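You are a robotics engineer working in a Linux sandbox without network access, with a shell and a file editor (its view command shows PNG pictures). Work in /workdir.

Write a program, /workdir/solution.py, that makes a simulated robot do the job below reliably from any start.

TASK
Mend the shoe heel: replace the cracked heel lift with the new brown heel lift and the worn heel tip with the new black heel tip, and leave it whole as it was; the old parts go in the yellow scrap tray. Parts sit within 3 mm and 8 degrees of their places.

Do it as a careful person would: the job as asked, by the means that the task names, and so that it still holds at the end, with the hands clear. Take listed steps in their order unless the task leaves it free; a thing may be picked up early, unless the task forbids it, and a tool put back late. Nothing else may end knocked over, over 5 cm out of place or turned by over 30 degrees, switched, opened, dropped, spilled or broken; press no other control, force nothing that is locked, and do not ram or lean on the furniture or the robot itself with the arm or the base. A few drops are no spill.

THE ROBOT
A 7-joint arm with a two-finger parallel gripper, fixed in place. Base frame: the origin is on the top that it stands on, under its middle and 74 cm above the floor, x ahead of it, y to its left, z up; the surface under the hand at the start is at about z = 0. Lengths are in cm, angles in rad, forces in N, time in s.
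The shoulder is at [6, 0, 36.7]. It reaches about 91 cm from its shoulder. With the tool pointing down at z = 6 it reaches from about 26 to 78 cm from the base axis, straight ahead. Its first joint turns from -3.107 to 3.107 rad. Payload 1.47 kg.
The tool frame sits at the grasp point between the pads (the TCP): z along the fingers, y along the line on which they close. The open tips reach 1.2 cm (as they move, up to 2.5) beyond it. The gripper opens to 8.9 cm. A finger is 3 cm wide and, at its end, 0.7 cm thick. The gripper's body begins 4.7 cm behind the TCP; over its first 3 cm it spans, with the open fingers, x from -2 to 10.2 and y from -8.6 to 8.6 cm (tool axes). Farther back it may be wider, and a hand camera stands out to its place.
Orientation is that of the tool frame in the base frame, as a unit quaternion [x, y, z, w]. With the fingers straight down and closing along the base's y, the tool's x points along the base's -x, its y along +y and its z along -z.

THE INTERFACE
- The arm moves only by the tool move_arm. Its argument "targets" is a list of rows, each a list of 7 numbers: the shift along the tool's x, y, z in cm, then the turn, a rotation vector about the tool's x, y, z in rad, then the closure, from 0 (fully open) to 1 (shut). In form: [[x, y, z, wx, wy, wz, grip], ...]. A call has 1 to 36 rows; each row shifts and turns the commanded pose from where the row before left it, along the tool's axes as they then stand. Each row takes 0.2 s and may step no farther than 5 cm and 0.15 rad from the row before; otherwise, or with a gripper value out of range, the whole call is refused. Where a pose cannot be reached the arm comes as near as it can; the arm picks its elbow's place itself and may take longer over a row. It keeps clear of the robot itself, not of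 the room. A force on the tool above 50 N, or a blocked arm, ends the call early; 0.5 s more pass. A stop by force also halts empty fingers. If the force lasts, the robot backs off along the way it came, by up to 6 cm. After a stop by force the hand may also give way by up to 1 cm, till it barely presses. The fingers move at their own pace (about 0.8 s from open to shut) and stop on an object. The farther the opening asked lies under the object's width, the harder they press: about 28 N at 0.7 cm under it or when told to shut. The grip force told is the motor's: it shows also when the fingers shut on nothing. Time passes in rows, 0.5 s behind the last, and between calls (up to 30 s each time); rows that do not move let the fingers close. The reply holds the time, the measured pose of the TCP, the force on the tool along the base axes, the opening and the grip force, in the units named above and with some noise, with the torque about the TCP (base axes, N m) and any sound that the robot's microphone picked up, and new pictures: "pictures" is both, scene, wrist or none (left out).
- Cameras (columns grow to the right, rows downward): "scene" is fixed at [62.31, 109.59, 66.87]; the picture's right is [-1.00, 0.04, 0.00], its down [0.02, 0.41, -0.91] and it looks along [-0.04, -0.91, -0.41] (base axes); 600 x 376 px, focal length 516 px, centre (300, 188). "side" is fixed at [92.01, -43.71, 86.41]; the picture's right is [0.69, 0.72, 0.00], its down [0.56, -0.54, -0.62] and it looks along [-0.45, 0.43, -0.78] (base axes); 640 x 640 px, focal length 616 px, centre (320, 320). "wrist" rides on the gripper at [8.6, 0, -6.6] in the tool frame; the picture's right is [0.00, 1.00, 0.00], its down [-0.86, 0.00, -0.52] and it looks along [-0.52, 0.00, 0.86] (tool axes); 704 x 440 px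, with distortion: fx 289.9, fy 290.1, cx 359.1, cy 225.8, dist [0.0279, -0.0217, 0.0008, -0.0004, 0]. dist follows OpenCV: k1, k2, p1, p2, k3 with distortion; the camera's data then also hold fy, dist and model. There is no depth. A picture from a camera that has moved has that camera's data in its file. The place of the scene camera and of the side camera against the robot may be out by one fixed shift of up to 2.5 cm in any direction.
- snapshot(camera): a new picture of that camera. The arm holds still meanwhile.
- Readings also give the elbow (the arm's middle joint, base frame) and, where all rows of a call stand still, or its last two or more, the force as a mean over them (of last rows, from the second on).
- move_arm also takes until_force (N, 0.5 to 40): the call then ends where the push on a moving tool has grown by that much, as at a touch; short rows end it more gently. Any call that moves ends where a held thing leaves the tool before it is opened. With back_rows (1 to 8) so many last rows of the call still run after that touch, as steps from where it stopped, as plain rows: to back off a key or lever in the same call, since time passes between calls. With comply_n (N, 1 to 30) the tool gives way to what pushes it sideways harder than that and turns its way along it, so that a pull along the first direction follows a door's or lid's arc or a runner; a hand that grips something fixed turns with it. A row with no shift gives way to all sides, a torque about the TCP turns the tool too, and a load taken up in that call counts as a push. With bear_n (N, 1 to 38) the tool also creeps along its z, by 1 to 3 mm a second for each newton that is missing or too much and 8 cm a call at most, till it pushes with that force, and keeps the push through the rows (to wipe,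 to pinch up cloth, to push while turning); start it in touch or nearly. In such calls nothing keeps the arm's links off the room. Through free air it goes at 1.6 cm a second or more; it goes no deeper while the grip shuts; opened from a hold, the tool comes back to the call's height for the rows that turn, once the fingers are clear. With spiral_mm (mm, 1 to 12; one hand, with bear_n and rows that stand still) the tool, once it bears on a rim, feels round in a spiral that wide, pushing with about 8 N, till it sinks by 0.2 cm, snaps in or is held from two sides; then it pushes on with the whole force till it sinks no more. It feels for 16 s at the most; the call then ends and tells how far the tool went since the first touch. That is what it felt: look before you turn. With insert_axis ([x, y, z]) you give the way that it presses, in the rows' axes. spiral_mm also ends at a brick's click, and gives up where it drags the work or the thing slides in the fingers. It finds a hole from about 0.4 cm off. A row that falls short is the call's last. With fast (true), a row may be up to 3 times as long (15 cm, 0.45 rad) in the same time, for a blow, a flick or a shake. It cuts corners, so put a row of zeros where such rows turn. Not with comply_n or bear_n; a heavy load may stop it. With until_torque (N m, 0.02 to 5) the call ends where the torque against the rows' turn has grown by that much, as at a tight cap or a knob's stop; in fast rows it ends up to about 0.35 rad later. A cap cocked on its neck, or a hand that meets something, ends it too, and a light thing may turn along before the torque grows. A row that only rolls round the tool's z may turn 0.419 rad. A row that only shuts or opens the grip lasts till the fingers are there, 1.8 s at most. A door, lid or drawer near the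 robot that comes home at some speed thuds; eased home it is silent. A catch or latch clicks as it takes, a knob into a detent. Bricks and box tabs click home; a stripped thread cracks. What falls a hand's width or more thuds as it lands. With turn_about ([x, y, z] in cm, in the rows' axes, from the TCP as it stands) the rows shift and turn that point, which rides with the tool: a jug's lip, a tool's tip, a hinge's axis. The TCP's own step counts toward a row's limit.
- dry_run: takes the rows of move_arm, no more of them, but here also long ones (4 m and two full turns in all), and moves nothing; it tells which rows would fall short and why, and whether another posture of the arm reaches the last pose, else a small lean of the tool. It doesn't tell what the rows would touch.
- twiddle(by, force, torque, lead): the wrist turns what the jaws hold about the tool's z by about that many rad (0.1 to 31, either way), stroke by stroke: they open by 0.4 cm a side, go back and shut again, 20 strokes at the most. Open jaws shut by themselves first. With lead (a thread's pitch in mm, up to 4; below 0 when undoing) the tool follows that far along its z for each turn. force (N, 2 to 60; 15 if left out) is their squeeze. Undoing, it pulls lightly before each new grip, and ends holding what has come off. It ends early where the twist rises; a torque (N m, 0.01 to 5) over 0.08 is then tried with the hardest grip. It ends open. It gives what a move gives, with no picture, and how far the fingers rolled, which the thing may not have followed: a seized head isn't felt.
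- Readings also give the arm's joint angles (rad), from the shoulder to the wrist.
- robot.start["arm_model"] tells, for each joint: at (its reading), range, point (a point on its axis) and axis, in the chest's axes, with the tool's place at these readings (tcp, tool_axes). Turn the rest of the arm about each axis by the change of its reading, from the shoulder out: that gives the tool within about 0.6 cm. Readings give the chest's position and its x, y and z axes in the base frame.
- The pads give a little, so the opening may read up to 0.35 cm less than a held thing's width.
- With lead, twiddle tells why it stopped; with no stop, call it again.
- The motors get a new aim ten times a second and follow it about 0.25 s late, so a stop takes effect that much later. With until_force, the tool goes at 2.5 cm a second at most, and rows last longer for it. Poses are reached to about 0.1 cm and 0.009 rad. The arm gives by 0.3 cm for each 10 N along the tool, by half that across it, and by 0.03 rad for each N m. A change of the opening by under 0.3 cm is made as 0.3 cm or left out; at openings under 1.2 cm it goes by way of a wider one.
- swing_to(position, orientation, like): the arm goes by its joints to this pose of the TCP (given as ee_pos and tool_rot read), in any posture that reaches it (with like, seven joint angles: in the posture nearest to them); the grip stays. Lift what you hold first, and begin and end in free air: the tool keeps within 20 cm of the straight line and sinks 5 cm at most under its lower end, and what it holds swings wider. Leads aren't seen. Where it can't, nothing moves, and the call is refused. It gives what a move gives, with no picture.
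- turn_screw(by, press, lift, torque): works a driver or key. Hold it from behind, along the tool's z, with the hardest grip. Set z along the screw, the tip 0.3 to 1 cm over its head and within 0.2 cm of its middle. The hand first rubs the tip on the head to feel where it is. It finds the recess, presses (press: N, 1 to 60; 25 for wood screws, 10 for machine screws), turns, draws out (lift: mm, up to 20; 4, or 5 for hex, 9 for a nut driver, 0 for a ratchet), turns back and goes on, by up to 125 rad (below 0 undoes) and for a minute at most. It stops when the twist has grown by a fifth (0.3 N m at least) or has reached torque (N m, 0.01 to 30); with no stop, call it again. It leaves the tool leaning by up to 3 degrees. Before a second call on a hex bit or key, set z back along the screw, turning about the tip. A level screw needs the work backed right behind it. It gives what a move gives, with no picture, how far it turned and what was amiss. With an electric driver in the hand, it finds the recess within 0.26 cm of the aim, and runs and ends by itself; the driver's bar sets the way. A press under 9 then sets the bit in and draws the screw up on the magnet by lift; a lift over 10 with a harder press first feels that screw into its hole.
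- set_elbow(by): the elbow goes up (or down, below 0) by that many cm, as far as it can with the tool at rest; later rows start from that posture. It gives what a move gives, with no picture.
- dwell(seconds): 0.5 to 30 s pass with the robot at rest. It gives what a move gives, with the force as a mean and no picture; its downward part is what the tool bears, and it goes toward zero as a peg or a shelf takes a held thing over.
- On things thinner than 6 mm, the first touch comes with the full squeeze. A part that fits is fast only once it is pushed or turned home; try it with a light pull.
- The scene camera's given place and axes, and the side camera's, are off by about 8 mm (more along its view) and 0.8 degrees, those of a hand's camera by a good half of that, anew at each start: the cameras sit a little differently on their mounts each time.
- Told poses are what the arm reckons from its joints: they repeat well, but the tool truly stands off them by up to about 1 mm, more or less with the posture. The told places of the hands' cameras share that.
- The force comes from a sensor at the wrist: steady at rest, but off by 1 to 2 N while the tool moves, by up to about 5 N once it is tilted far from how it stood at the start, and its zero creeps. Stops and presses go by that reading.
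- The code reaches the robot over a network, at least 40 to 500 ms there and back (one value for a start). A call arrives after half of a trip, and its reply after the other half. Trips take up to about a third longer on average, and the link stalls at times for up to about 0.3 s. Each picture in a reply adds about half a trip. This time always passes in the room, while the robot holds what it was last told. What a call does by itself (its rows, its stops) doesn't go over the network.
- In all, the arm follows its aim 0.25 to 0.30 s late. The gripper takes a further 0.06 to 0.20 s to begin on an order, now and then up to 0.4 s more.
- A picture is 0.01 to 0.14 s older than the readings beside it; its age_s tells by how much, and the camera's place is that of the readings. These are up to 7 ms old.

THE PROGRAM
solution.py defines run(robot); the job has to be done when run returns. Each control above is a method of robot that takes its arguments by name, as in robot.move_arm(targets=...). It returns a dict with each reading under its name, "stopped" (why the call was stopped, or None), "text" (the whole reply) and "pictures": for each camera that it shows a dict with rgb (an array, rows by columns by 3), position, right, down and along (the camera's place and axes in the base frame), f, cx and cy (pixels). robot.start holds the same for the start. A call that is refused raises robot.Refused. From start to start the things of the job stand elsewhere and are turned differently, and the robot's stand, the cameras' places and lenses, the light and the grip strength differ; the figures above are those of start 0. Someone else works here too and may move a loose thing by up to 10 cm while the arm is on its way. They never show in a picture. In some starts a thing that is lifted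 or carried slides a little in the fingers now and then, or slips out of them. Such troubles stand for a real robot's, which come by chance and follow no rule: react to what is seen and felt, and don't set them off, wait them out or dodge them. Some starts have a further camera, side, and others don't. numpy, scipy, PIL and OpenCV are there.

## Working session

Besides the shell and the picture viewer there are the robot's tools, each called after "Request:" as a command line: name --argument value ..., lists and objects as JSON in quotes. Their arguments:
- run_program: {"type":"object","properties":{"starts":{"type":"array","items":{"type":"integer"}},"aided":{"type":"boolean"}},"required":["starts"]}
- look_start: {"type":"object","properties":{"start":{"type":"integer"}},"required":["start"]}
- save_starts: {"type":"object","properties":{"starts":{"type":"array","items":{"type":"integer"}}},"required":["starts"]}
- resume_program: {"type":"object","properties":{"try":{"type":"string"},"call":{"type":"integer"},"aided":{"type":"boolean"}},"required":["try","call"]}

Start 0 reads:
time: 0.0
ee_pos: [46.73, -22.05, 33.06]
tool_rot: [0.0, 1.0, 0.0, 0.0]
wrist_force: [0.0, 0.0, 0.0]
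moment: [0.0, 0.0, 0.0]
opening: 8.87
gripper_force: 0.0
joint angles: [-0.513, -0.023, 0.017, 2.058, 0.0, 1.107, 2.644]
elbow: [10.0, -2.19, 66.08]
chest position: [-0.01, 0.0, 36.7]
chest axes: [[1.0, 0.0, 0.0], [0.0, 1.0, 0.0], [0.0, 0.0, 1.0]]
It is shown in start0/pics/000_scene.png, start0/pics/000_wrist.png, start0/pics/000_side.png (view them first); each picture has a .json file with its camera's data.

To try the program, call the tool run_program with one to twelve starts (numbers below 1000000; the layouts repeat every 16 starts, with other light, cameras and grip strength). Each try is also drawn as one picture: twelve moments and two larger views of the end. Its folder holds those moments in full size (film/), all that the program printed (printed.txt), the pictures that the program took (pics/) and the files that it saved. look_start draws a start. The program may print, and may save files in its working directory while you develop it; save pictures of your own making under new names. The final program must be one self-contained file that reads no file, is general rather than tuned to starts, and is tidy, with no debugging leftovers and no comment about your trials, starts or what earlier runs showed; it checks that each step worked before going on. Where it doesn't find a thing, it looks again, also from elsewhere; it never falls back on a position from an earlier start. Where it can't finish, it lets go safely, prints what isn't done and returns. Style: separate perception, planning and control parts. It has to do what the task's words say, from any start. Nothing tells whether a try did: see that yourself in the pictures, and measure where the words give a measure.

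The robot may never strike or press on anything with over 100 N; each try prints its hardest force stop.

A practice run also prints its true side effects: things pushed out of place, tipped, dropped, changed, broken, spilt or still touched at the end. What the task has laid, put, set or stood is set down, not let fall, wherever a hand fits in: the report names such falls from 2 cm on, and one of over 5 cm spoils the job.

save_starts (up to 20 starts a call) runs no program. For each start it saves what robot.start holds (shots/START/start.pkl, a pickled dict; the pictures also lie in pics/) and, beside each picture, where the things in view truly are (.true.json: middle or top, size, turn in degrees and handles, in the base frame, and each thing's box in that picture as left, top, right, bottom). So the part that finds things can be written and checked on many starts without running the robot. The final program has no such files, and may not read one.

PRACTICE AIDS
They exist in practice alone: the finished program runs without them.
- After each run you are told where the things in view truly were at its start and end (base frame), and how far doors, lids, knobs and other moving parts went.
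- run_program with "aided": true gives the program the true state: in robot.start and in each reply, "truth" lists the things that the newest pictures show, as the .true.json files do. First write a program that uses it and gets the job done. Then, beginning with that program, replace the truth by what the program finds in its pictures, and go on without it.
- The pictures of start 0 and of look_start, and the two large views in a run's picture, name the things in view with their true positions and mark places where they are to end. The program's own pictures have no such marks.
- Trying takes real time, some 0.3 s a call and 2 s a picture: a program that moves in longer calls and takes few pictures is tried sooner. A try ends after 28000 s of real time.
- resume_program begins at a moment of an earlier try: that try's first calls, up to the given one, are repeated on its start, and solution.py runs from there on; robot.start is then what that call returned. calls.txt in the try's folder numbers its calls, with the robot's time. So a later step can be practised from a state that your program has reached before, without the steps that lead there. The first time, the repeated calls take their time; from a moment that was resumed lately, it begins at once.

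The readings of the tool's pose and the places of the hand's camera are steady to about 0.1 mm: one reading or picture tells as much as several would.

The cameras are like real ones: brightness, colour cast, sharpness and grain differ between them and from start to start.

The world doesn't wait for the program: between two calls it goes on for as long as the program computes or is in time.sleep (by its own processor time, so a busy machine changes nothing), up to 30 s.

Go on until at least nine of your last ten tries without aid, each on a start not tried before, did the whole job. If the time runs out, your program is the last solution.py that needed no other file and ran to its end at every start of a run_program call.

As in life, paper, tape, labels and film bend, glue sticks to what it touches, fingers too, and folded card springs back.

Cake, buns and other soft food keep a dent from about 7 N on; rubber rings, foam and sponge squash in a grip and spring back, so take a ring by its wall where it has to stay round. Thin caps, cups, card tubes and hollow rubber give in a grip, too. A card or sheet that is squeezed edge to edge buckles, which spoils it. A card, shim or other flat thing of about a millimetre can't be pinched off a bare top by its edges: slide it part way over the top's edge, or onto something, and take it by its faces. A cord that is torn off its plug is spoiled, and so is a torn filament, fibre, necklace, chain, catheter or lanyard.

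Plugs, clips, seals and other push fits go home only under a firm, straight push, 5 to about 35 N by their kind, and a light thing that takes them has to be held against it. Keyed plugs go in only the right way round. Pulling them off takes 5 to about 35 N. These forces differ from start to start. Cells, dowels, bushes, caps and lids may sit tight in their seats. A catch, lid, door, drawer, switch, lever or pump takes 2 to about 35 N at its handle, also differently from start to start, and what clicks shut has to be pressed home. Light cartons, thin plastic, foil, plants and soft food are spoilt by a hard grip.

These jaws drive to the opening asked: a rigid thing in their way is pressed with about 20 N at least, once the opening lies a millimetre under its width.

```bash
cd /workdir; ls -laR . | head -50; for f in start0/pics/*.json; do echo $f; cat $f; echo; done; nproc; python3 -c "import numpy, scipy, cv2, PIL; print(numpy.__version__, scipy.__version__, cv2.__version__, PIL.__version__)"
```

```text
.:
total 16
drwxr-xr-x  4 agent agent 4096 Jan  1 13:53 .
drwxr-xr-x 22 root  root  4096 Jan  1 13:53 ..
drwxr-xr-x  2 agent agent 4096 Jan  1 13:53 pics
drwxr-xr-x  3 agent agent 4096 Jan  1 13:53 start0

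./pics:
total 8
drwxr-xr-x 2 agent agent 4096 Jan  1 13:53 .
drwxr-xr-x 4 agent agent 4096 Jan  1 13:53 ..

./start0:
total 12
drwxr-xr-x 3 agent agent 4096 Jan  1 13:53 .
drwxr-xr-x 4 agent agent 4096 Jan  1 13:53 ..
drwxr-xr-x 2 agent agent 4096 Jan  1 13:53 pics

./start0/pics:
total 1244
drwxr-xr-x 2 agent agent   4096 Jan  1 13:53 .
drwxr-xr-x 3 agent agent   4096 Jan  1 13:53 ..
-rw-r--r-- 1 agent agent    196 Jan  1  1970 000_scene.json
-rw-r--r-- 1 agent agent 359137 Jan  1  1970 000_scene.png
-rw-r--r-- 1 agent agent    194 Jan  1  1970 000_side.json
-rw-r--r-- 1 agent agent 480380 Jan  1  1970 000_side.png
-rw-r--r-- 1 agent agent    272 Jan  1  1970 000_wrist.json
-rw-r--r-- 1 agent agent 407533 Jan  1  1970 000_wrist.png
start0/pics/000_scene.json
{"position": [62.31, 109.59, 66.87], "right": [-0.9991, 0.0426, 0.0], "down": [0.0176, 0.4127, -0.9107], "along": [-0.0388, -0.9099, -0.4131], "f": 516.5, "cx": 300.0, "cy": 188.0, "age_s": 0.033}
start0/pics/000_side.json
{"position": [92.01, -43.71, 86.41], "right": [0.6937, 0.7202, 0.0], "down": [0.5645, -0.5438, -0.621], "along": [-0.4472, 0.4308, -0.7838], "f": 616.2, "cx": 320.0, "cy": 320.0, "age_s": 0.036}
start0/pics/000_wrist.json
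{"position": [38.06, -22.11, 39.63], "right": [-0.0011, 1.0, 0.0013], "down": [0.8567, 0.0003, 0.5158], "along": [0.5158, 0.0016, -0.8567], "f": 289.9, "cx": 359.1, "cy": 225.8, "fy": 290.1, "dist": [0.0279, -0.0217, 0.0008, -0.0004, 0], "model": "radial", "age_s": 0.047}
2
2.3.5 1.16.1 4.12.0 12.3.0
```

View /workdir/start0/pics/000_scene.png

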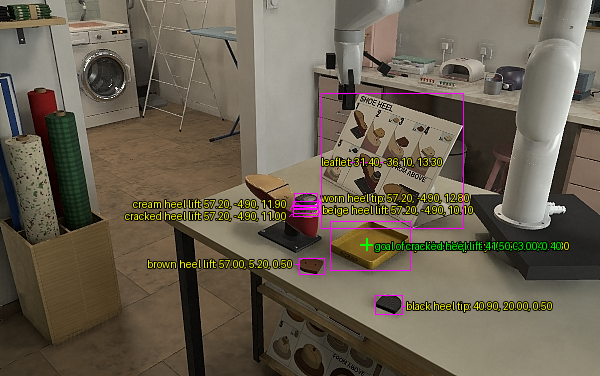

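View /workdir/start0/pics/000_wrist.png

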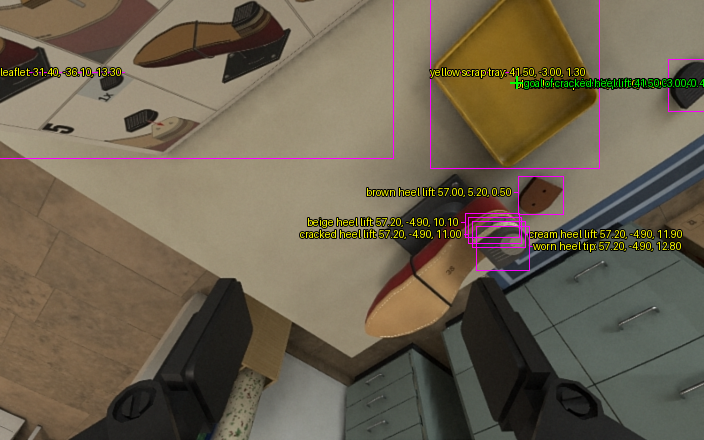

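View /workdir/start0/pics/000_side.png

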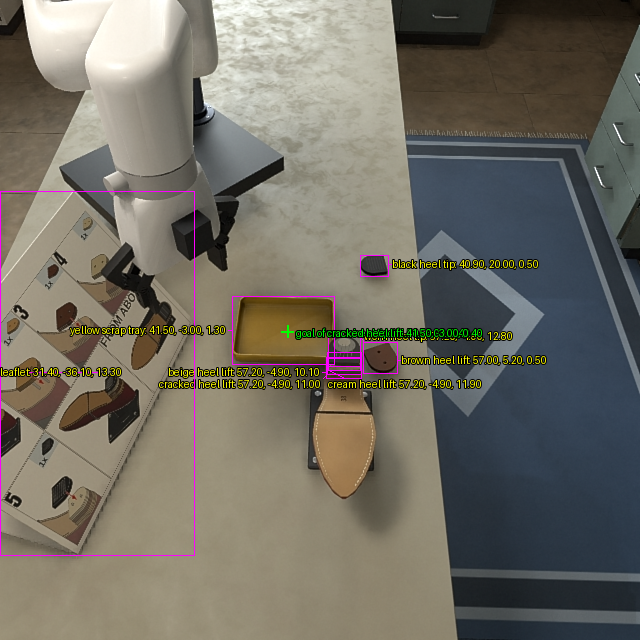

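Request:
save_starts --starts '[0,1,2,3,4,5,6,7,8,9,10,11,12,13,14,15]'

```text
shots/0: start.pkl, pics/000_scene.true.json, pics/000_wrist.true.json, pics/000_side.true.json
shots/1: start.pkl, pics/000_scene.true.json, pics/000_wrist.true.json, pics/000_side.true.json
shots/2: start.pkl, pics/000_scene.true.json, pics/000_wrist.true.json, pics/000_side.true.json
shots/3: start.pkl, pics/000_scene.true.json, pics/000_wrist.true.json, pics/000_side.true.json
shots/4: start.pkl, pics/000_scene.true.json, pics/000_wrist.true.json, pics/000_side.true.json
shots/5: start.pkl, pics/000_scene.true.json, pics/000_wrist.true.json, pics/000_side.true.json
shots/6: start.pkl, pics/000_scene.true.json, pics/000_wrist.true.json, pics/000_side.true.json
shots/7: start.pkl, pics/000_scene.true.json, pics/000_wrist.true.json, pics/000_side.true.json
shots/8: start.pkl, pics/000_scene.true.json, pics/000_wrist.true.json, pics/000_side.true.json
shots/9: start.pkl, pics/000_scene.true.json, pics/000_wrist.true.json, pics/000_side.true.json
shots/10: start.pkl, pics/000_scene.true.json, pics/000_wrist.true.json, pics/000_side.true.json
shots/11: start.pkl, pics/000_scene.true.json, pics/000_wrist.true.json, pics/000_side.true.json
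shots/12: start.pkl, pics/000_scene.true.json, pics/000_wrist.true.json, pics/000_side.true.json
shots/13: start.pkl, pics/000_scene.true.json, pics/000_wrist.true.json, pics/000_side.true.json
shots/14: start.pkl, pics/000_scene.true.json, pics/000_wrist.true.json, pics/000_side.true.json
shots/15: start.pkl, pics/000_scene.true.json, pics/000_wrist.true.json, pics/000_side.true.json
```

```bash
cd /workdir; ls -R shots/0; cat shots/0/pics/000_side.true.json; echo; python3 -c "
import pickle
s=pickle.load(open('shots/0/start.pkl','rb'))
for k,v in s.items():
    if k=='pictures':
        for c,p in v.items():
            print(c,{a:(b if a!='rgb' else b.shape) for a,b in p.items()})
    else: print(k,v)
"
```

```text
shots/0:
pics
start.pkl

shots/0/pics:
000_scene.json
000_scene.png
000_scene.true.json
000_side.json
000_side.png
000_side.true.json
000_wrist.json
000_wrist.png
000_wrist.true.json
{"time_s": 0.0, "things": [{"name": "beige heel lift", "centre": [57.2, -4.9, 10.1], "size": [5.4, 5.2, 0.9], "yaw": 135.0, "tilt": 0, "foot_top_z": [9.6, 10.5], "box": [326, 357, 361, 378]}, {"name": "brown heel lift", "centre": [57.0, 5.2, 0.5], "size": [5.2, 5.0, 0.9], "yaw": -22.0, "tilt": 0, "foot_top_z": [0.0, 0.9], "box": [363, 342, 397, 373]}, {"name": "cream heel lift", "centre": [57.2, -4.9, 11.9], "size": [5.0, 4.8, 0.9], "yaw": 135.0, "tilt": 0, "foot_top_z": [11.4, 12.3], "box": [328, 358, 360, 370]}, {"name": "black heel tip", "centre": [40.9, 20.0, 0.5], "size": [4.8, 4.7, 0.9], "yaw": -127.0, "tilt": 0, "foot_top_z": [0.0, 0.9], "box": [360, 255, 388, 276]}, {"name": "cracked heel lift", "centre": [57.2, -4.9, 11.0], "size": [5.2, 5.0, 0.9], "yaw": 135.0, "tilt": 0, "foot_top_z": [10.5, 11.4], "box": [327, 352, 361, 374]}, {"name": "worn heel tip", "centre": [57.2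, -4.9, 12.8], "size": [4.8, 4.7, 0.9], "yaw": 135.0, "tilt": 0, "foot_top_z": [12.3, 13.2], "box": [328, 336, 360, 366]}, {"name": "heel scrap", "top": [41.5, -3.0, 0.4], "size": [12.4, 16.4], "yaw": 135.0}, {"name": "leaflet", "centre": [31.4, -36.1, 13.3], "size": [42.0, 19.3, 26.5], "yaw": 122.0, "tilt": 0, "foot_top_z": [0.0, 26.5], "box": [0, 191, 194, 555]}, {"name": "yellow scrap tray", "centre": [41.5, -3.0, 1.3], "size": [13.0, 17.0, 2.5], "yaw": 135.0, "tilt": 0, "foot_top_z": [0.0, 2.5], "box": [232, 296, 334, 364]}]}
stopped None
text time: 0.0
ee_pos: [46.73, -22.05, 33.06]
tool_rot: [0.0, 1.0, 0.0, 0.0]
wrist_force: [0.0, 0.0, 0.0]
moment: [0.0, 0.0, 0.0]
opening: 8.87
gripper_force: 0.0
joint angles: [-0.513, -0.023, 0.017, 2.058, 0.0, 1.107, 2.644]
elbow: [10.0, -2.19, 66.08]
chest position: [-0.01, 0.0, 36.7]
chest axes: [[1.0, 0.0, 0.0], [0.0, 1.0, 0.0], [0.0, 0.0, 1.0]]
time 0.0
ee_pos [46.73, -22.05, 33.06]
tool_rot [0.0, 1.0, 0.0, 0.0]
wrist_force [0.0, 0.0, 0.0]
moment [0.0, 0.0, 0.0]
opening 8.87
gripper_force 0.0
joint angles [-0.513, -0.023, 0.017, 2.058, 0.0, 1.107, 2.644]
elbow [10.0, -2.19, 66.08]
chest position [-0.01, 0.0, 36.7]
chest axes [[1.0, 0.0, 0.0], [0.0, 1.0, 0.0], [0.0, 0.0, 1.0]]
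scene {'position': array([ 62.31, 109.59,  66.87]), 'right': array([-0.9991,  0.0426,  0.    ]), 'down': array([ 0.0176,  0.4127, -0.9107]), 'along': array([-0.0388, -0.9099, -0.4131]), 'f': 516.5, 'cx': 300.0, 'cy': 188.0, 'age_s': 0.033, 'rgb': (376, 600, 3)}
wrist {'position': array([ 38.06, -22.11,  39.63]), 'right': array([-0.0011,  1.    ,  0.0013]), 'down': array([8.567e-01, 3.000e-04, 5.158e-01]), 'along': array([ 0.5158,  0.0016, -0.8567]), 'f': 289.9, 'cx': 359.1, 'cy': 225.8, 'fy': 290.1, 'dist': array([ 0.0279, -0.0217,  0.0008, -0.0004,  0.    ]), 'model': 'radial', 'age_s': 0.047, 'rgb': (440, 704, 3)}
side {'position': array([ 92.01, -43.71,  86.41]), 'right': array([0.6937, 0.7202, 0.    ]), 'down': array([ 0.5645, -0.5438, -0.621 ]), 'along': array([-0.4472,  0.4308, -0.7838]), 'f': 616.2, 'cx': 320.0, 'cy': 320.0, 'age_s': 0.036, 'rgb': (640, 640, 3)}
arm_model {'at': [-0.51382, -0.02217, 0.01728, 2.05687, 0.00087, 1.10654, 2.64452], 'range': [[-3.05433, 3.05433], [-2.02458, 2.05949], [-3.05433, 3.05433], [-0.05236, 3.15905], [-3.05433, 3.05433], [-1.65806, 3.10669], [-3.05433, 3.05433]], 'point': [[6.0, 0.0, 0.0], [6.0, 0.0, 0.0], [5.43, 0.32, 29.3], [10.05, -2.18, 29.41], [40.03, -18.43, 21.02], [40.03, -18.43, 21.02], [46.71, -22.05, 11.32]], 'axis': [[0.0, 0.0, 1.0], [0.4915, 0.8709, 0.0], [-0.0193, 0.0109, 0.9998], [0.4763, 0.8793, -0.0004], [0.7863, -0.4261, -0.4474], [0.4767, 0.8791, 0.0004], [0.0005, 0.0002, -1.0]], 'slides': [False, False, False, False, False, False, False], 'tcp': [46.72, -22.04, -3.66], 'tool_axes': [[-1.0, -0.0002, -0.0005], [-0.0002, 1.0, 0.0002], [0.0005, 0.0002, -1.0]]}
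```

```bash
cd /workdir; python3 -c "
import pickle,json,glob
for i in range(16):
    s=pickle.load(open(f'shots/{i}/start.pkl','rb'))
    print(i,s['ee_pos'],s['tool_rot'],list(s['pictures']), s['chest_position'] if 'chest_position' in s else '')
    T={}
    for f in glob.glob(f'shots/{i}/pics/*.true.json'):
        d=json.load(open(f))
        d=d if isinstance(d,list) else d.get('things',d)
        for t in d: T[t['name']]=t
    for n,t in T.items(): print('   ',{k:v for k,v in t.items() if k!='box'})
" | cut -c1-220
```

```text
0 [46.73, -22.05, 33.06] [0.0, 1.0, 0.0, 0.0] ['scene', 'wrist', 'side'] 
    {'name': 'beige heel lift', 'centre': [57.2, -4.9, 10.1], 'size': [5.4, 5.2, 0.9], 'yaw': 135.0, 'tilt': 0, 'foot_top_z': [9.6, 10.5]}
    {'name': 'brown heel lift', 'centre': [57.0, 5.2, 0.5], 'size': [5.2, 5.0, 0.9], 'yaw': -22.0, 'tilt': 0, 'foot_top_z': [0.0, 0.9]}
    {'name': 'cream heel lift', 'centre': [57.2, -4.9, 11.9], 'size': [5.0, 4.8, 0.9], 'yaw': 135.0, 'tilt': 0, 'foot_top_z': [11.4, 12.3]}
    {'name': 'black heel tip', 'centre': [40.9, 20.0, 0.5], 'size': [4.8, 4.7, 0.9], 'yaw': -127.0, 'tilt': 0, 'foot_top_z': [0.0, 0.9]}
    {'name': 'cracked heel lift', 'centre': [57.2, -4.9, 11.0], 'size': [5.2, 5.0, 0.9], 'yaw': 135.0, 'tilt': 0, 'foot_top_z': [10.5, 11.4]}
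    {'name': 'worn heel tip', 'centre': [57.2, -4.9, 12.8], 'size': [4.8, 4.7, 0.9], 'yaw': 135.0, 'tilt': 0, 'foot_top_z': [12.3, 13.2]}
    {'name': 'heel scrap', 'top': [41.5, -3.0, 0.4], 'size': [12.4, 16.4], 'yaw': 135.0}
    {'name': 'leaflet', 'centre': [31.4, -36.1, 13.3], 'size': [42.0, 19.3, 26.5], 'yaw': 122.0, 'tilt': 0, 'foot_top_z': [0.0, 26.5]}
    {'name': 'yellow scrap tray', 'centre': [41.5, -3.0, 1.3], 'size': [13.0, 17.0, 2.5], 'yaw': 135.0, 'tilt': 0, 'foot_top_z': [0.0, 2.5]}
1 [46.53, -16.37, 39.58] [0.0, 1.0, 0.0, 0.0] ['scene', 'wrist', 'side'] 
    {'name': 'beige heel lift', 'centre': [64.3, -12.0, 10.1], 'size': [5.4, 5.2, 0.9], 'yaw': 135.0, 'tilt': 0, 'foot_top_z': [9.6, 10.5]}
    {'name': 'brown heel lift', 'centre': [54.4, -4.0, 0.5], 'size': [5.2, 5.0, 0.9], 'yaw': -142.0, 'tilt': 0, 'foot_top_z': [0.0, 0.9]}
    {'name': 'cream heel lift', 'centre': [64.3, -12.0, 11.9], 'size': [5.0, 4.8, 0.9], 'yaw': 135.0, 'tilt': 0, 'foot_top_z': [11.4, 12.3]}
    {'name': 'black heel tip', 'centre': [44.0, -3.2, 0.5], 'size': [4.8, 4.7, 0.9], 'yaw': 158.0, 'tilt': 0, 'foot_top_z': [0.0, 0.9]}
    {'name': 'cracked heel lift', 'centre': [64.3, -12.0, 11.0], 'size': [5.2, 5.0, 0.9], 'yaw': 135.0, 'tilt': 0, 'foot_top_z': [10.5, 11.4]}
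    {'name': 'worn heel tip', 'centre': [64.3, -12.0, 12.8], 'size': [4.8, 4.7, 0.9], 'yaw': 135.0, 'tilt': 0, 'foot_top_z': [12.3, 13.2]}
    {'name': 'heel scrap', 'top': [51.5, -24.6, 0.4], 'size': [12.4, 16.4], 'yaw': 108.0}
    {'name': 'yellow scrap tray', 'centre': [51.5, -24.6, 1.3], 'size': [13.0, 17.0, 2.5], 'yaw': 108.0, 'tilt': 0, 'foot_top_z': [0.0, 2.5]}
    {'name': 'leaflet', 'centre': [29.8, -36.9, 13.3], 'size': [42.0, 19.3, 26.5], 'yaw': 138.0, 'tilt': 0, 'foot_top_z': [0.0, 26.5]}
2 [40.07, 17.57, 34.92] [0.0, 1.0, 0.0, 0.0] ['scene', 'wrist', 'side'] 
    {'name': 'beige heel lift', 'centre': [67.8, -1.3, 10.1], 'size': [5.4, 5.2, 0.9], 'yaw': 135.0, 'tilt': 0, 'foot_top_z': [9.6, 10.5]}
    {'name': 'brown heel lift', 'centre': [64.7, -15.0, 0.5], 'size': [5.2, 5.0, 0.9], 'yaw': -101.0, 'tilt': 0, 'foot_top_z': [0.0, 0.9]}
    {'name': 'cream heel lift', 'centre': [67.8, -1.3, 11.9], 'size': [5.0, 4.8, 0.9], 'yaw': 135.0, 'tilt': 0, 'foot_top_z': [11.4, 12.3]}
    {'name': 'black heel tip', 'centre': [56.0, 20.8, 0.5], 'size': [4.8, 4.7, 0.9], 'yaw': -16.0, 'tilt': 0, 'foot_top_z': [0.0, 0.9]}
    {'name': 'cracked heel lift', 'centre': [67.8, -1.3, 11.0], 'size': [5.2, 5.0, 0.9], 'yaw': 135.0, 'tilt': 0, 'foot_top_z': [10.5, 11.4]}
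    {'name': 'worn heel tip', 'centre': [67.8, -1.4, 12.8], 'size': [4.8, 4.7, 0.9], 'yaw': 135.0, 'tilt': 0, 'foot_top_z': [12.3, 13.2]}
    {'name': 'heel scrap', 'top': [58.7, 1.7, 0.4], 'size': [12.4, 16.4], 'yaw': 134.0}
    {'name': 'yellow scrap tray', 'centre': [58.7, 1.7, 1.3], 'size': [13.0, 17.0, 2.5], 'yaw': 134.0, 'tilt': 0, 'foot_top_z': [0.0, 2.5]}
3 [51.62, -4.5, 38.18] [0.002, 1.0, 0.002, -0.001] ['scene', 'wrist', 'side'] 
    {'name': 'beige heel lift', 'centre': [64.3, -4.9, 10.1], 'size': [5.4, 5.2, 0.9], 'yaw': 135.0, 'tilt': 0, 'foot_top_z': [9.6, 10.5]}
    {'name': 'brown heel lift', 'centre': [58.3, -11.6, 0.5], 'size': [5.2, 5.0, 0.9], 'yaw': 93.0, 'tilt': 0, 'foot_top_z': [0.0, 0.9]}
    {'name': 'cream heel lift', 'centre': [64.3, -4.9, 11.9], 'size': [5.0, 4.8, 0.9], 'yaw': 135.0, 'tilt': 0, 'foot_top_z': [11.4, 12.3]}
    {'name': 'black heel tip', 'centre': [57.7, 12.2, 0.5], 'size': [4.8, 4.7, 0.9], 'yaw': 74.0, 'tilt': 0, 'foot_top_z': [0.0, 0.9]}
    {'name': 'cracked heel lift', 'centre': [64.3, -4.9, 11.0], 'size': [5.2, 5.0, 0.9], 'yaw': 135.0, 'tilt': 0, 'foot_top_z': [10.5, 11.4]}
    {'name': 'worn heel tip', 'centre': [64.3, -4.9, 12.8], 'size': [4.8, 4.7, 0.9], 'yaw': 135.0, 'tilt': 0, 'foot_top_z': [12.3, 13.2]}
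    {'name': 'heel scrap', 'top': [48.7, -0.2, 0.4], 'size': [12.4, 16.4], 'yaw': 126.0}
    {'name': 'yellow scrap tray', 'centre': [48.7, -0.2, 1.3], 'size': [13.0, 17.0, 2.5], 'yaw': 126.0, 'tilt': 0, 'foot_top_z': [0.0, 2.5]}
4 [44.02, -14.38, 34.54] [-0.001, 1.0, 0.0, 0.0] ['scene', 'wrist', 'side'] 
    {'name': 'beige heel lift', 'centre': [67.8, -1.3, 10.1], 'size': [5.4, 5.2, 0.9], 'yaw': 135.0, 'tilt': 0, 'foot_top_z': [9.6, 10.5]}
    {'name': 'brown heel lift', 'centre': [61.6, 13.3, 0.5], 'size': [5.2, 5.0, 0.9], 'yaw': 98.0, 'tilt': 0, 'foot_top_z': [0.0, 0.9]}
    {'name': 'cream heel lift', 'centre': [67.8, -1.3, 11.9], 'size': [5.0, 4.8, 0.9], 'yaw': 135.0, 'tilt': 0, 'foot_top_z': [11.4, 12.3]}
    {'name': 'black heel tip', 'centre': [52.3, 23.2, 0.5], 'size': [4.8, 4.7, 0.9], 'yaw': 94.0, 'tilt': 0, 'foot_top_z': [0.0, 0.9]}
    {'name': 'cracked heel lift', 'centre': [67.8, -1.3, 11.0], 'size': [5.2, 5.0, 0.9], 'yaw': 135.0, 'tilt': 0, 'foot_top_z': [10.5, 11.4]}
    {'name': 'worn heel tip', 'centre': [67.8, -1.4, 12.8], 'size': [4.8, 4.7, 0.9], 'yaw': 135.0, 'tilt': 0, 'foot_top_z': [12.3, 13.2]}
    {'name': 'heel scrap', 'top': [51.0, 1.0, 0.4], 'size': [12.4, 16.4], 'yaw': 119.0}
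    {'name': 'leaflet', 'centre': [42.4, -24.5, 13.3], 'size': [42.0, 19.3, 26.5], 'yaw': 127.0, 'tilt': 0, 'foot_top_z': [0.0, 26.5]}
    {'name': 'yellow scrap tray', 'centre': [51.0, 1.0, 1.3], 'size': [13.0, 17.0, 2.5], 'yaw': 119.0, 'tilt': 0, 'foot_top_z': [0.0, 2.5]}
5 [42.52, 26.66, 36.2] [0.0, 1.0, 0.0, 0.001] ['scene', 'wrist', 'side'] 
    {'name': 'beige heel lift', 'centre': [64.3, -4.9, 10.1], 'size': [5.4, 5.2, 0.9], 'yaw': 135.0, 'tilt': 0, 'foot_top_z': [9.6, 10.5]}
    {'name': 'brown heel lift', 'centre': [59.8, 10.3, 0.5], 'size': [5.2, 5.0, 0.9], 'yaw': -12.0, 'tilt': 0, 'foot_top_z': [0.0, 0.9]}
    {'name': 'cream heel lift', 'centre': [64.3, -4.9, 11.9], 'size': [5.0, 4.8, 0.9], 'yaw': 135.0, 'tilt': 0, 'foot_top_z': [11.4, 12.3]}
    {'name': 'black heel tip', 'centre': [68.6, 1.9, 0.5], 'size': [4.8, 4.7, 0.9], 'yaw': 6.0, 'tilt': 0, 'foot_top_z': [0.0, 0.9]}
    {'name': 'cracked heel lift', 'centre': [64.3, -4.9, 11.0], 'size': [5.2, 5.0, 0.9], 'yaw': 135.0, 'tilt': 0, 'foot_top_z': [10.5, 11.4]}
    {'name': 'worn heel tip', 'centre': [64.3, -4.9, 12.8], 'size': [4.8, 4.7, 0.9], 'yaw': 135.0, 'tilt': 0, 'foot_top_z': [12.3, 13.2]}
    {'name': 'heel scrap', 'top': [50.6, -2.4, 0.4], 'size': [12.4, 16.4], 'yaw': 139.0}
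6 [38.05, -16.25, 41.14] [0.0, 1.0, 0.0, 0.0] ['scene', 'wrist', 'side'] 
    {'name': 'beige heel lift', 'centre': [57.2, -12.0, 10.1], 'size': [5.4, 5.2, 0.9], 'yaw': 135.0, 'tilt': 0, 'foot_top_z': [9.6, 10.5]}
    {'name': 'brown heel lift', 'centre': [61.0, -3.0, 0.5], 'size': [5.2, 5.0, 0.9], 'yaw': 153.0, 'tilt': 0, 'foot_top_z': [0.0, 0.9]}
    {'name': 'cream heel lift', 'centre': [57.2, -12.0, 11.9], 'size': [5.0, 4.8, 0.9], 'yaw': 135.0, 'tilt': 0, 'foot_top_z': [11.4, 12.3]}
    {'name': 'black heel tip', 'centre': [51.1, 7.1, 0.5], 'size': [4.8, 4.7, 0.9], 'yaw': -13.0, 'tilt': 0, 'foot_top_z': [0.0, 0.9]}
    {'name': 'cracked heel lift', 'centre': [57.2, -12.0, 11.0], 'size': [5.2, 5.0, 0.9], 'yaw': 135.0, 'tilt': 0, 'foot_top_z': [10.5, 11.4]}
    {'name': 'worn heel tip', 'centre': [57.2, -12.0, 12.8], 'size': [4.8, 4.7, 0.9], 'yaw': 135.0, 'tilt': 0, 'foot_top_z': [12.3, 13.2]}
    {'name': 'heel scrap', 'top': [39.7, -6.0, 0.4], 'size': [12.4, 16.4], 'yaw': 150.0}
    {'name': 'leaflet', 'centre': [30.4, -41.4, 13.3], 'size': [42.0, 19.3, 26.5], 'yaw': 119.0, 'tilt': 0, 'foot_top_z': [0.0, 26.5]}
    {'name': 'yellow scrap tray', 'centre': [39.7, -6.0, 1.3], 'size': [13.0, 17.0, 2.5], 'yaw': 150.0, 'tilt': 0, 'foot_top_z': [0.0, 2.5]}
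7 [28.91, -21.58, 34.14] [-0.001, 1.0, -0.001, -0.001] ['scene', 'wrist', 'side'] 
    {'name': 'beige heel lift', 'centre': [46.6, -36.7, 10.1], 'size': [5.4, 5.2, 0.9], 'yaw': 135.0, 'tilt': 0, 'foot_top_z': [9.6, 10.5]}
    {'name': 'brown heel lift', 'centre': [56.8, -35.3, 0.5], 'size': [5.2, 5.0, 0.9], 'yaw': -81.0, 'tilt': 0, 'foot_top_z': [0.0, 0.9]}
    {'name': 'cream heel lift', 'centre': [46.6, -36.7, 11.9], 'size': [5.0, 4.8, 0.9], 'yaw': 135.0, 'tilt': 0, 'foot_top_z': [11.4, 12.3]}
    {'name': 'black heel tip', 'centre': [30.3, -20.4, 0.5], 'size': [4.8, 4.7, 0.9], 'yaw': 107.0, 'tilt': 0, 'foot_top_z': [0.0, 0.9]}
    {'name': 'cracked heel lift', 'centre': [46.6, -36.7, 11.0], 'size': [5.2, 5.0, 0.9], 'yaw': 135.0, 'tilt': 0, 'foot_top_z': [10.5, 11.4]}
    {'name': 'worn heel tip', 'centre': [46.6, -36.7, 12.8], 'size': [4.8, 4.7, 0.9], 'yaw': 135.0, 'tilt': 0, 'foot_top_z': [12.3, 13.2]}
    {'name': 'heel scrap', 'top': [35.1, -36.1, 0.4], 'size': [12.4, 16.4], 'yaw': 152.0}
    {'name': 'yellow scrap tray', 'centre': [35.1, -36.1, 1.3], 'size': [13.0, 17.0, 2.5], 'yaw': 152.0, 'tilt': 0, 'foot_top_z': [0.0, 2.5]}
8 [43.24, -15.39, 36.83] [0.001, 1.0, 0.001, 0.0] ['scene', 'wrist', 'side'] 
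    {'name': 'beige heel lift', 'centre': [42.0, -43.9, 10.1], 'size': [5.4, 5.2, 0.9], 'yaw': 90.0, 'tilt': 0, 'foot_top_z': [9.6, 10.5]}
    {'name': 'brown heel lift', 'centre': [48.7, -40.6, 0.5], 'size': [5.2, 5.0, 0.9], 'yaw': -62.0, 'tilt': 0, 'foot_top_z': [0.0, 0.9]}
    {'name': 'cream heel lift', 'centre': [42.0, -43.9, 11.9], 'size': [5.0, 4.8, 0.9], 'yaw': 90.0, 'tilt': 0, 'foot_top_z': [11.4, 12.3]}
    {'name': 'black heel tip', 'centre': [50.2, -29.1, 0.5], 'size': [4.8, 4.7, 0.9], 'yaw': -48.0, 'tilt': 0, 'foot_top_z': [0.0, 0.9]}
    {'name': 'cracked heel lift', 'centre': [42.0, -43.9, 11.0], 'size': [5.2, 5.0, 0.9], 'yaw': 90.0, 'tilt': 0, 'foot_top_z': [10.5, 11.4]}
    {'name': 'worn heel tip', 'centre': [42.0, -43.9, 12.8], 'size': [4.8, 4.7, 0.9], 'yaw': 90.0, 'tilt': 0, 'foot_top_z': [12.3, 13.2]}
    {'name': 'heel scrap', 'top': [29.1, -29.4, 0.4], 'size': [12.4, 16.4], 'yaw': 92.0}
    {'name': 'yellow scrap tray', 'centre': [29.1, -29.4, 1.3], 'size': [13.0, 17.0, 2.5], 'yaw': 92.0, 'tilt': 0, 'foot_top_z': [0.0, 2.5]}
9 [29.96, -21.83, 31.63] [-0.001, 1.0, -0.001, 0.0] ['scene', 'wrist', 'side'] 
    {'name': 'beige heel lift', 'centre': [57.2, -12.0, 10.1], 'size': [5.4, 5.2, 0.9], 'yaw': 135.0, 'tilt': 0, 'foot_top_z': [9.6, 10.5]}
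    {'name': 'brown heel lift', 'centre': [57.1, -1.1, 0.5], 'size': [5.2, 5.0, 0.9], 'yaw': 165.0, 'tilt': 0, 'foot_top_z': [0.0, 0.9]}
    {'name': 'cream heel lift', 'centre': [57.2, -12.0, 11.9], 'size': [5.0, 4.8, 0.9], 'yaw': 135.0, 'tilt': 0, 'foot_top_z': [11.4, 12.3]}
    {'name': 'black heel tip', 'centre': [45.3, 10.8, 0.5], 'size': [4.8, 4.7, 0.9], 'yaw': -1.0, 'tilt': 0, 'foot_top_z': [0.0, 0.9]}
    {'name': 'cracked heel lift', 'centre': [57.2, -12.0, 11.0], 'size': [5.2, 5.0, 0.9], 'yaw': 135.0, 'tilt': 0, 'foot_top_z': [10.5, 11.4]}
    {'name': 'worn heel tip', 'centre': [57.2, -12.0, 12.8], 'size': [4.8, 4.7, 0.9], 'yaw': 135.0, 'tilt': 0, 'foot_top_z': [12.3, 13.2]}
    {'name': 'heel scrap', 'top': [41.2, -8.6, 0.4], 'size': [12.4, 16.4], 'yaw': 147.0}
    {'name': 'leaflet', 'centre': [35.6, -38.2, 13.3], 'size': [42.0, 19.3, 26.5], 'yaw': 141.0, 'tilt': 0, 'foot_top_z': [0.0, 26.5]}
    {'name': 'yellow scrap tray', 'centre': [41.2, -8.6, 1.3], 'size': [13.0, 17.0, 2.5], 'yaw': 147.0, 'tilt': 0, 'foot_top_z': [0.0, 2.5]}
10 [41.79, -12.15, 37.2] [0.0, 1.0, 0.0, 0.0] ['scene', 'wrist', 'side'] 
    {'name': 'beige heel lift', 'centre': [53.7, -8.4, 10.1], 'size': [5.4, 5.2, 0.9], 'yaw': 135.0, 'tilt': 0, 'foot_top_z': [9.6, 10.5]}
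    {'name': 'brown heel lift', 'centre': [53.4, 2.6, 0.5], 'size': [5.2, 5.0, 0.9], 'yaw': 29.0, 'tilt': 0, 'foot_top_z': [0.0, 0.9]}
    {'name': 'cream heel lift', 'centre': [53.7, -8.4, 11.9], 'size': [5.0, 4.8, 0.9], 'yaw': 135.0, 'tilt': 0, 'foot_top_z': [11.4, 12.3]}
    {'name': 'black heel tip', 'centre': [40.7, 13.0, 0.5], 'size': [4.8, 4.7, 0.9], 'yaw': 1.0, 'tilt': 0, 'foot_top_z': [0.0, 0.9]}
    {'name': 'cracked heel lift', 'centre': [53.7, -8.4, 11.0], 'size': [5.2, 5.0, 0.9], 'yaw': 135.0, 'tilt': 0, 'foot_top_z': [10.5, 11.4]}
    {'name': 'worn heel tip', 'centre': [53.7, -8.4, 12.8], 'size': [4.8, 4.7, 0.9], 'yaw': 135.0, 'tilt': 0, 'foot_top_z': [12.3, 13.2]}
    {'name': 'heel scrap', 'top': [37.1, -5.7, 0.4], 'size': [12.4, 16.4], 'yaw': 109.0}
    {'name': 'yellow scrap tray', 'centre': [37.1, -5.7, 1.3], 'size': [13.0, 17.0, 2.5], 'yaw': 109.0, 'tilt': 0, 'foot_top_z': [0.0, 2.5]}
    {'name': 'leaflet', 'centre': [29.8, -36.4, 13.3], 'size': [42.0, 19.3, 26.5], 'yaw': 150.0, 'tilt': 0, 'foot_top_z': [0.0, 26.5]}
11 [44.96, -11.06, 31.76] [0.0, 1.0, 0.001, 0.0] ['scene', 'wrist', 'side'] 
    {'name': 'beige heel lift', 'centre': [67.8, -1.3, 10.1], 'size': [5.4, 5.2, 0.9], 'yaw': 135.0, 'tilt': 0, 'foot_top_z': [9.6, 10.5]}
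    {'name': 'brown heel lift', 'centre': [66.5, 11.7, 0.5], 'size': [5.2, 5.0, 0.9], 'yaw': 52.0, 'tilt': 0, 'foot_top_z': [0.0, 0.9]}
    {'name': 'cream heel lift', 'centre': [67.8, -1.3, 11.9], 'size': [5.0, 4.8, 0.9], 'yaw': 135.0, 'tilt': 0, 'foot_top_z': [11.4, 12.3]}
    {'name': 'black heel tip', 'centre': [44.5, 17.0, 0.5], 'size': [4.8, 4.7, 0.9], 'yaw': 27.0, 'tilt': 0, 'foot_top_z': [0.0, 0.9]}
    {'name': 'cracked heel lift', 'centre': [67.8, -1.3, 11.0], 'size': [5.2, 5.0, 0.9], 'yaw': 135.0, 'tilt': 0, 'foot_top_z': [10.5, 11.4]}
    {'name': 'worn heel tip', 'centre': [67.8, -1.4, 12.8], 'size': [4.8, 4.7, 0.9], 'yaw': 135.0, 'tilt': 0, 'foot_top_z': [12.3, 13.2]}
    {'name': 'heel scrap', 'top': [47.6, 3.1, 0.4], 'size': [12.4, 16.4], 'yaw': 135.0}
    {'name': 'leaflet', 'centre': [55.1, -32.4, 13.3], 'size': [42.0, 19.3, 26.5], 'yaw': 141.0, 'tilt': 0, 'foot_top_z': [0.0, 26.5]}
    {'name': 'yellow scrap tray', 'centre': [47.6, 3.1, 1.3], 'size': [13.0, 17.0, 2.5], 'yaw': 135.0, 'tilt': 0, 'foot_top_z': [0.0, 2.5]}
12 [39.02, -24.88, 36.61] [0.0, 1.0, 0.0, 0.0] ['scene', 'wrist', 'side'] 
    {'name': 'beige heel lift', 'centre': [71.3, -4.9, 10.1], 'size': [5.4, 5.2, 0.9], 'yaw': 135.0, 'tilt': 0, 'foot_top_z': [9.6, 10.5]}
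    {'name': 'brown heel lift', 'centre': [59.5, 17.5, 0.5], 'size': [5.2, 5.0, 0.9], 'yaw': -77.0, 'tilt': 0, 'foot_top_z': [0.0, 0.9]}
    {'name': 'cream heel lift', 'centre': [71.4, -4.9, 11.9], 'size': [5.0, 4.8, 0.9], 'yaw': 135.0, 'tilt': 0, 'foot_top_z': [11.4, 12.3]}
    {'name': 'black heel tip', 'centre': [63.6, -18.9, 0.5], 'size': [4.8, 4.7, 0.9], 'yaw': 114.0, 'tilt': 0, 'foot_top_z': [0.0, 0.9]}
    {'name': 'cracked heel lift', 'centre': [71.3, -4.9, 11.0], 'size': [5.2, 5.0, 0.9], 'yaw': 135.0, 'tilt': 0, 'foot_top_z': [10.5, 11.4]}
    {'name': 'worn heel tip', 'centre': [71.4, -4.9, 12.8], 'size': [4.8, 4.7, 0.9], 'yaw': 135.0, 'tilt': 0, 'foot_top_z': [12.3, 13.2]}
    {'name': 'heel scrap', 'top': [53.7, 0.8, 0.4], 'size': [12.4, 16.4], 'yaw': 147.0}
    {'name': 'leaflet', 'centre': [36.4, -23.0, 13.3], 'size': [42.0, 19.3, 26.5], 'yaw': 124.0, 'tilt': 0, 'foot_top_z': [0.0, 26.5]}
13 [44.0, 20.16, 34.48] [0.001, 1.0, 0.001, 0.0] ['scene', 'wrist', 'side'] 
    {'name': 'beige heel lift', 'centre': [64.3, -4.9, 10.1], 'size': [5.4, 5.2, 0.9], 'yaw': 135.0, 'tilt': 0, 'foot_top_z': [9.6, 10.5]}
    {'name': 'brown heel lift', 'centre': [40.7, 7.1, 0.5], 'size': [5.2, 5.0, 0.9], 'yaw': 109.0, 'tilt': 0, 'foot_top_z': [0.0, 0.9]}
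    {'name': 'cream heel lift', 'centre': [64.3, -4.9, 11.9], 'size': [5.0, 4.8, 0.9], 'yaw': 135.0, 'tilt': 0, 'foot_top_z': [11.4, 12.3]}
    {'name': 'black heel tip', 'centre': [60.5, 4.4, 0.5], 'size': [4.8, 4.7, 0.9], 'yaw': 115.0, 'tilt': 0, 'foot_top_z': [0.0, 0.9]}
    {'name': 'cracked heel lift', 'centre': [64.3, -4.9, 11.0], 'size': [5.2, 5.0, 0.9], 'yaw': 135.0, 'tilt': 0, 'foot_top_z': [10.5, 11.4]}
    {'name': 'worn heel tip', 'centre': [64.3, -4.9, 12.8], 'size': [4.8, 4.7, 0.9], 'yaw': 135.0, 'tilt': 0, 'foot_top_z': [12.3, 13.2]}
    {'name': 'heel scrap', 'top': [49.4, -7.2, 0.4], 'size': [12.4, 16.4], 'yaw': 119.0}
    {'name': 'yellow scrap tray', 'centre': [49.4, -7.2, 1.3], 'size': [13.0, 17.0, 2.5], 'yaw': 119.0, 'tilt': 0, 'foot_top_z': [0.0, 2.5]}
14 [33.37, -24.66, 33.67] [0.0, 1.0, 0.0, 0.0] ['scene', 'wrist', 'side'] 
    {'name': 'beige heel lift', 'centre': [67.8, -1.3, 10.1], 'size': [5.4, 5.2, 0.9], 'yaw': 135.0, 'tilt': 0, 'foot_top_z': [9.6, 10.5]}
    {'name': 'brown heel lift', 'centre': [77.8, 3.5, 0.5], 'size': [5.2, 5.0, 0.9], 'yaw': -120.0, 'tilt': 0, 'foot_top_z': [0.0, 0.9]}
    {'name': 'cream heel lift', 'centre': [67.8, -1.3, 11.9], 'size': [5.0, 4.8, 0.9], 'yaw': 135.0, 'tilt': 0, 'foot_top_z': [11.4, 12.3]}
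    {'name': 'black heel tip', 'centre': [45.5, 19.7, 0.5], 'size': [4.8, 4.7, 0.9], 'yaw': 69.0, 'tilt': 0, 'foot_top_z': [0.0, 0.9]}
    {'name': 'cracked heel lift', 'centre': [67.8, -1.3, 11.0], 'size': [5.2, 5.0, 0.9], 'yaw': 135.0, 'tilt': 0, 'foot_top_z': [10.5, 11.4]}
    {'name': 'worn heel tip', 'centre': [67.8, -1.4, 12.8], 'size': [4.8, 4.7, 0.9], 'yaw': 135.0, 'tilt': 0, 'foot_top_z': [12.3, 13.2]}
    {'name': 'heel scrap', 'top': [56.5, -0.8, 0.4], 'size': [12.4, 16.4], 'yaw': 172.0}
    {'name': 'leaflet', 'centre': [41.3, -23.3, 13.3], 'size': [42.0, 19.3, 26.5], 'yaw': 123.0, 'tilt': 0, 'foot_top_z': [0.0, 26.5]}
15 [28.21, 29.92, 36.44] [0.001, 1.0, 0.0, 0.0] ['scene', 'wrist', 'side'] 
    {'name': 'beige heel lift', 'centre': [58.9, 17.0, 10.1], 'size': [5.4, 5.2, 0.9], 'yaw': 180.0, 'tilt': 0, 'foot_top_z': [9.6, 10.5]}
    {'name': 'brown heel lift', 'centre': [71.8, 24.7, 0.5], 'size': [5.2, 5.0, 0.9], 'yaw': 91.0, 'tilt': 0, 'foot_top_z': [0.0, 0.9]}
    {'name': 'cream heel lift', 'centre': [58.9, 17.0, 11.9], 'size': [5.0, 4.8, 0.9], 'yaw': 180.0, 'tilt': 0, 'foot_top_z': [11.4, 12.3]}
    {'name': 'black heel tip', 'centre': [52.6, 25.1, 0.5], 'size': [4.8, 4.7, 0.9], 'yaw': -6.0, 'tilt': 0, 'foot_top_z': [0.0, 0.9]}
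    {'name': 'cracked heel lift', 'centre': [58.9, 17.0, 11.0], 'size': [5.2, 5.0, 0.9], 'yaw': 180.0, 'tilt': 0, 'foot_top_z': [10.5, 11.4]}
    {'name': 'worn heel tip', 'centre': [58.9, 17.0, 12.8], 'size': [4.8, 4.7, 0.9], 'yaw': 180.0, 'tilt': 0, 'foot_top_z': [12.3, 13.2]}
    {'name': 'heel scrap', 'top': [42.8, 7.8, 0.4], 'size': [12.4, 16.4], 'yaw': 161.0}
    {'name': 'yellow scrap tray', 'centre': [42.8, 7.8, 1.3], 'size': [13.0, 17.0, 2.5], 'yaw': 161.0, 'tilt': 0, 'foot_top_z': [0.0, 2.5]}
```

```bash
cd /workdir; mkdir -p view; python3 -c "
import cv2,numpy as np
for cam,sz in (('side',(480,480)),('scene',(480,301)),('wrist',(480,300))):
    ims=[]
    for i in range(16):
        im=cv2.imread(f'shots/{i}/pics/000_{cam}.png'); 
        print(cam,i,im.shape)
        im=cv2.resize(im,sz,interpolation=cv2.INTER_AREA); cv2.putText(im,str(i),(5,20),0,0.7,(0,255,255),2); ims.append(im)
    cv2.imwrite(f'view/all_{cam}.png',np.vstack([np.hstack(ims[r*4:r*4+4]) for r in range(4)]))
" | sort | uniq | awk '{print $1,$3,$4}' | uniq -c
```

```text
     16 scene (376, 600,
     16 side (640, 640,
     16 wrist (440, 704,
```

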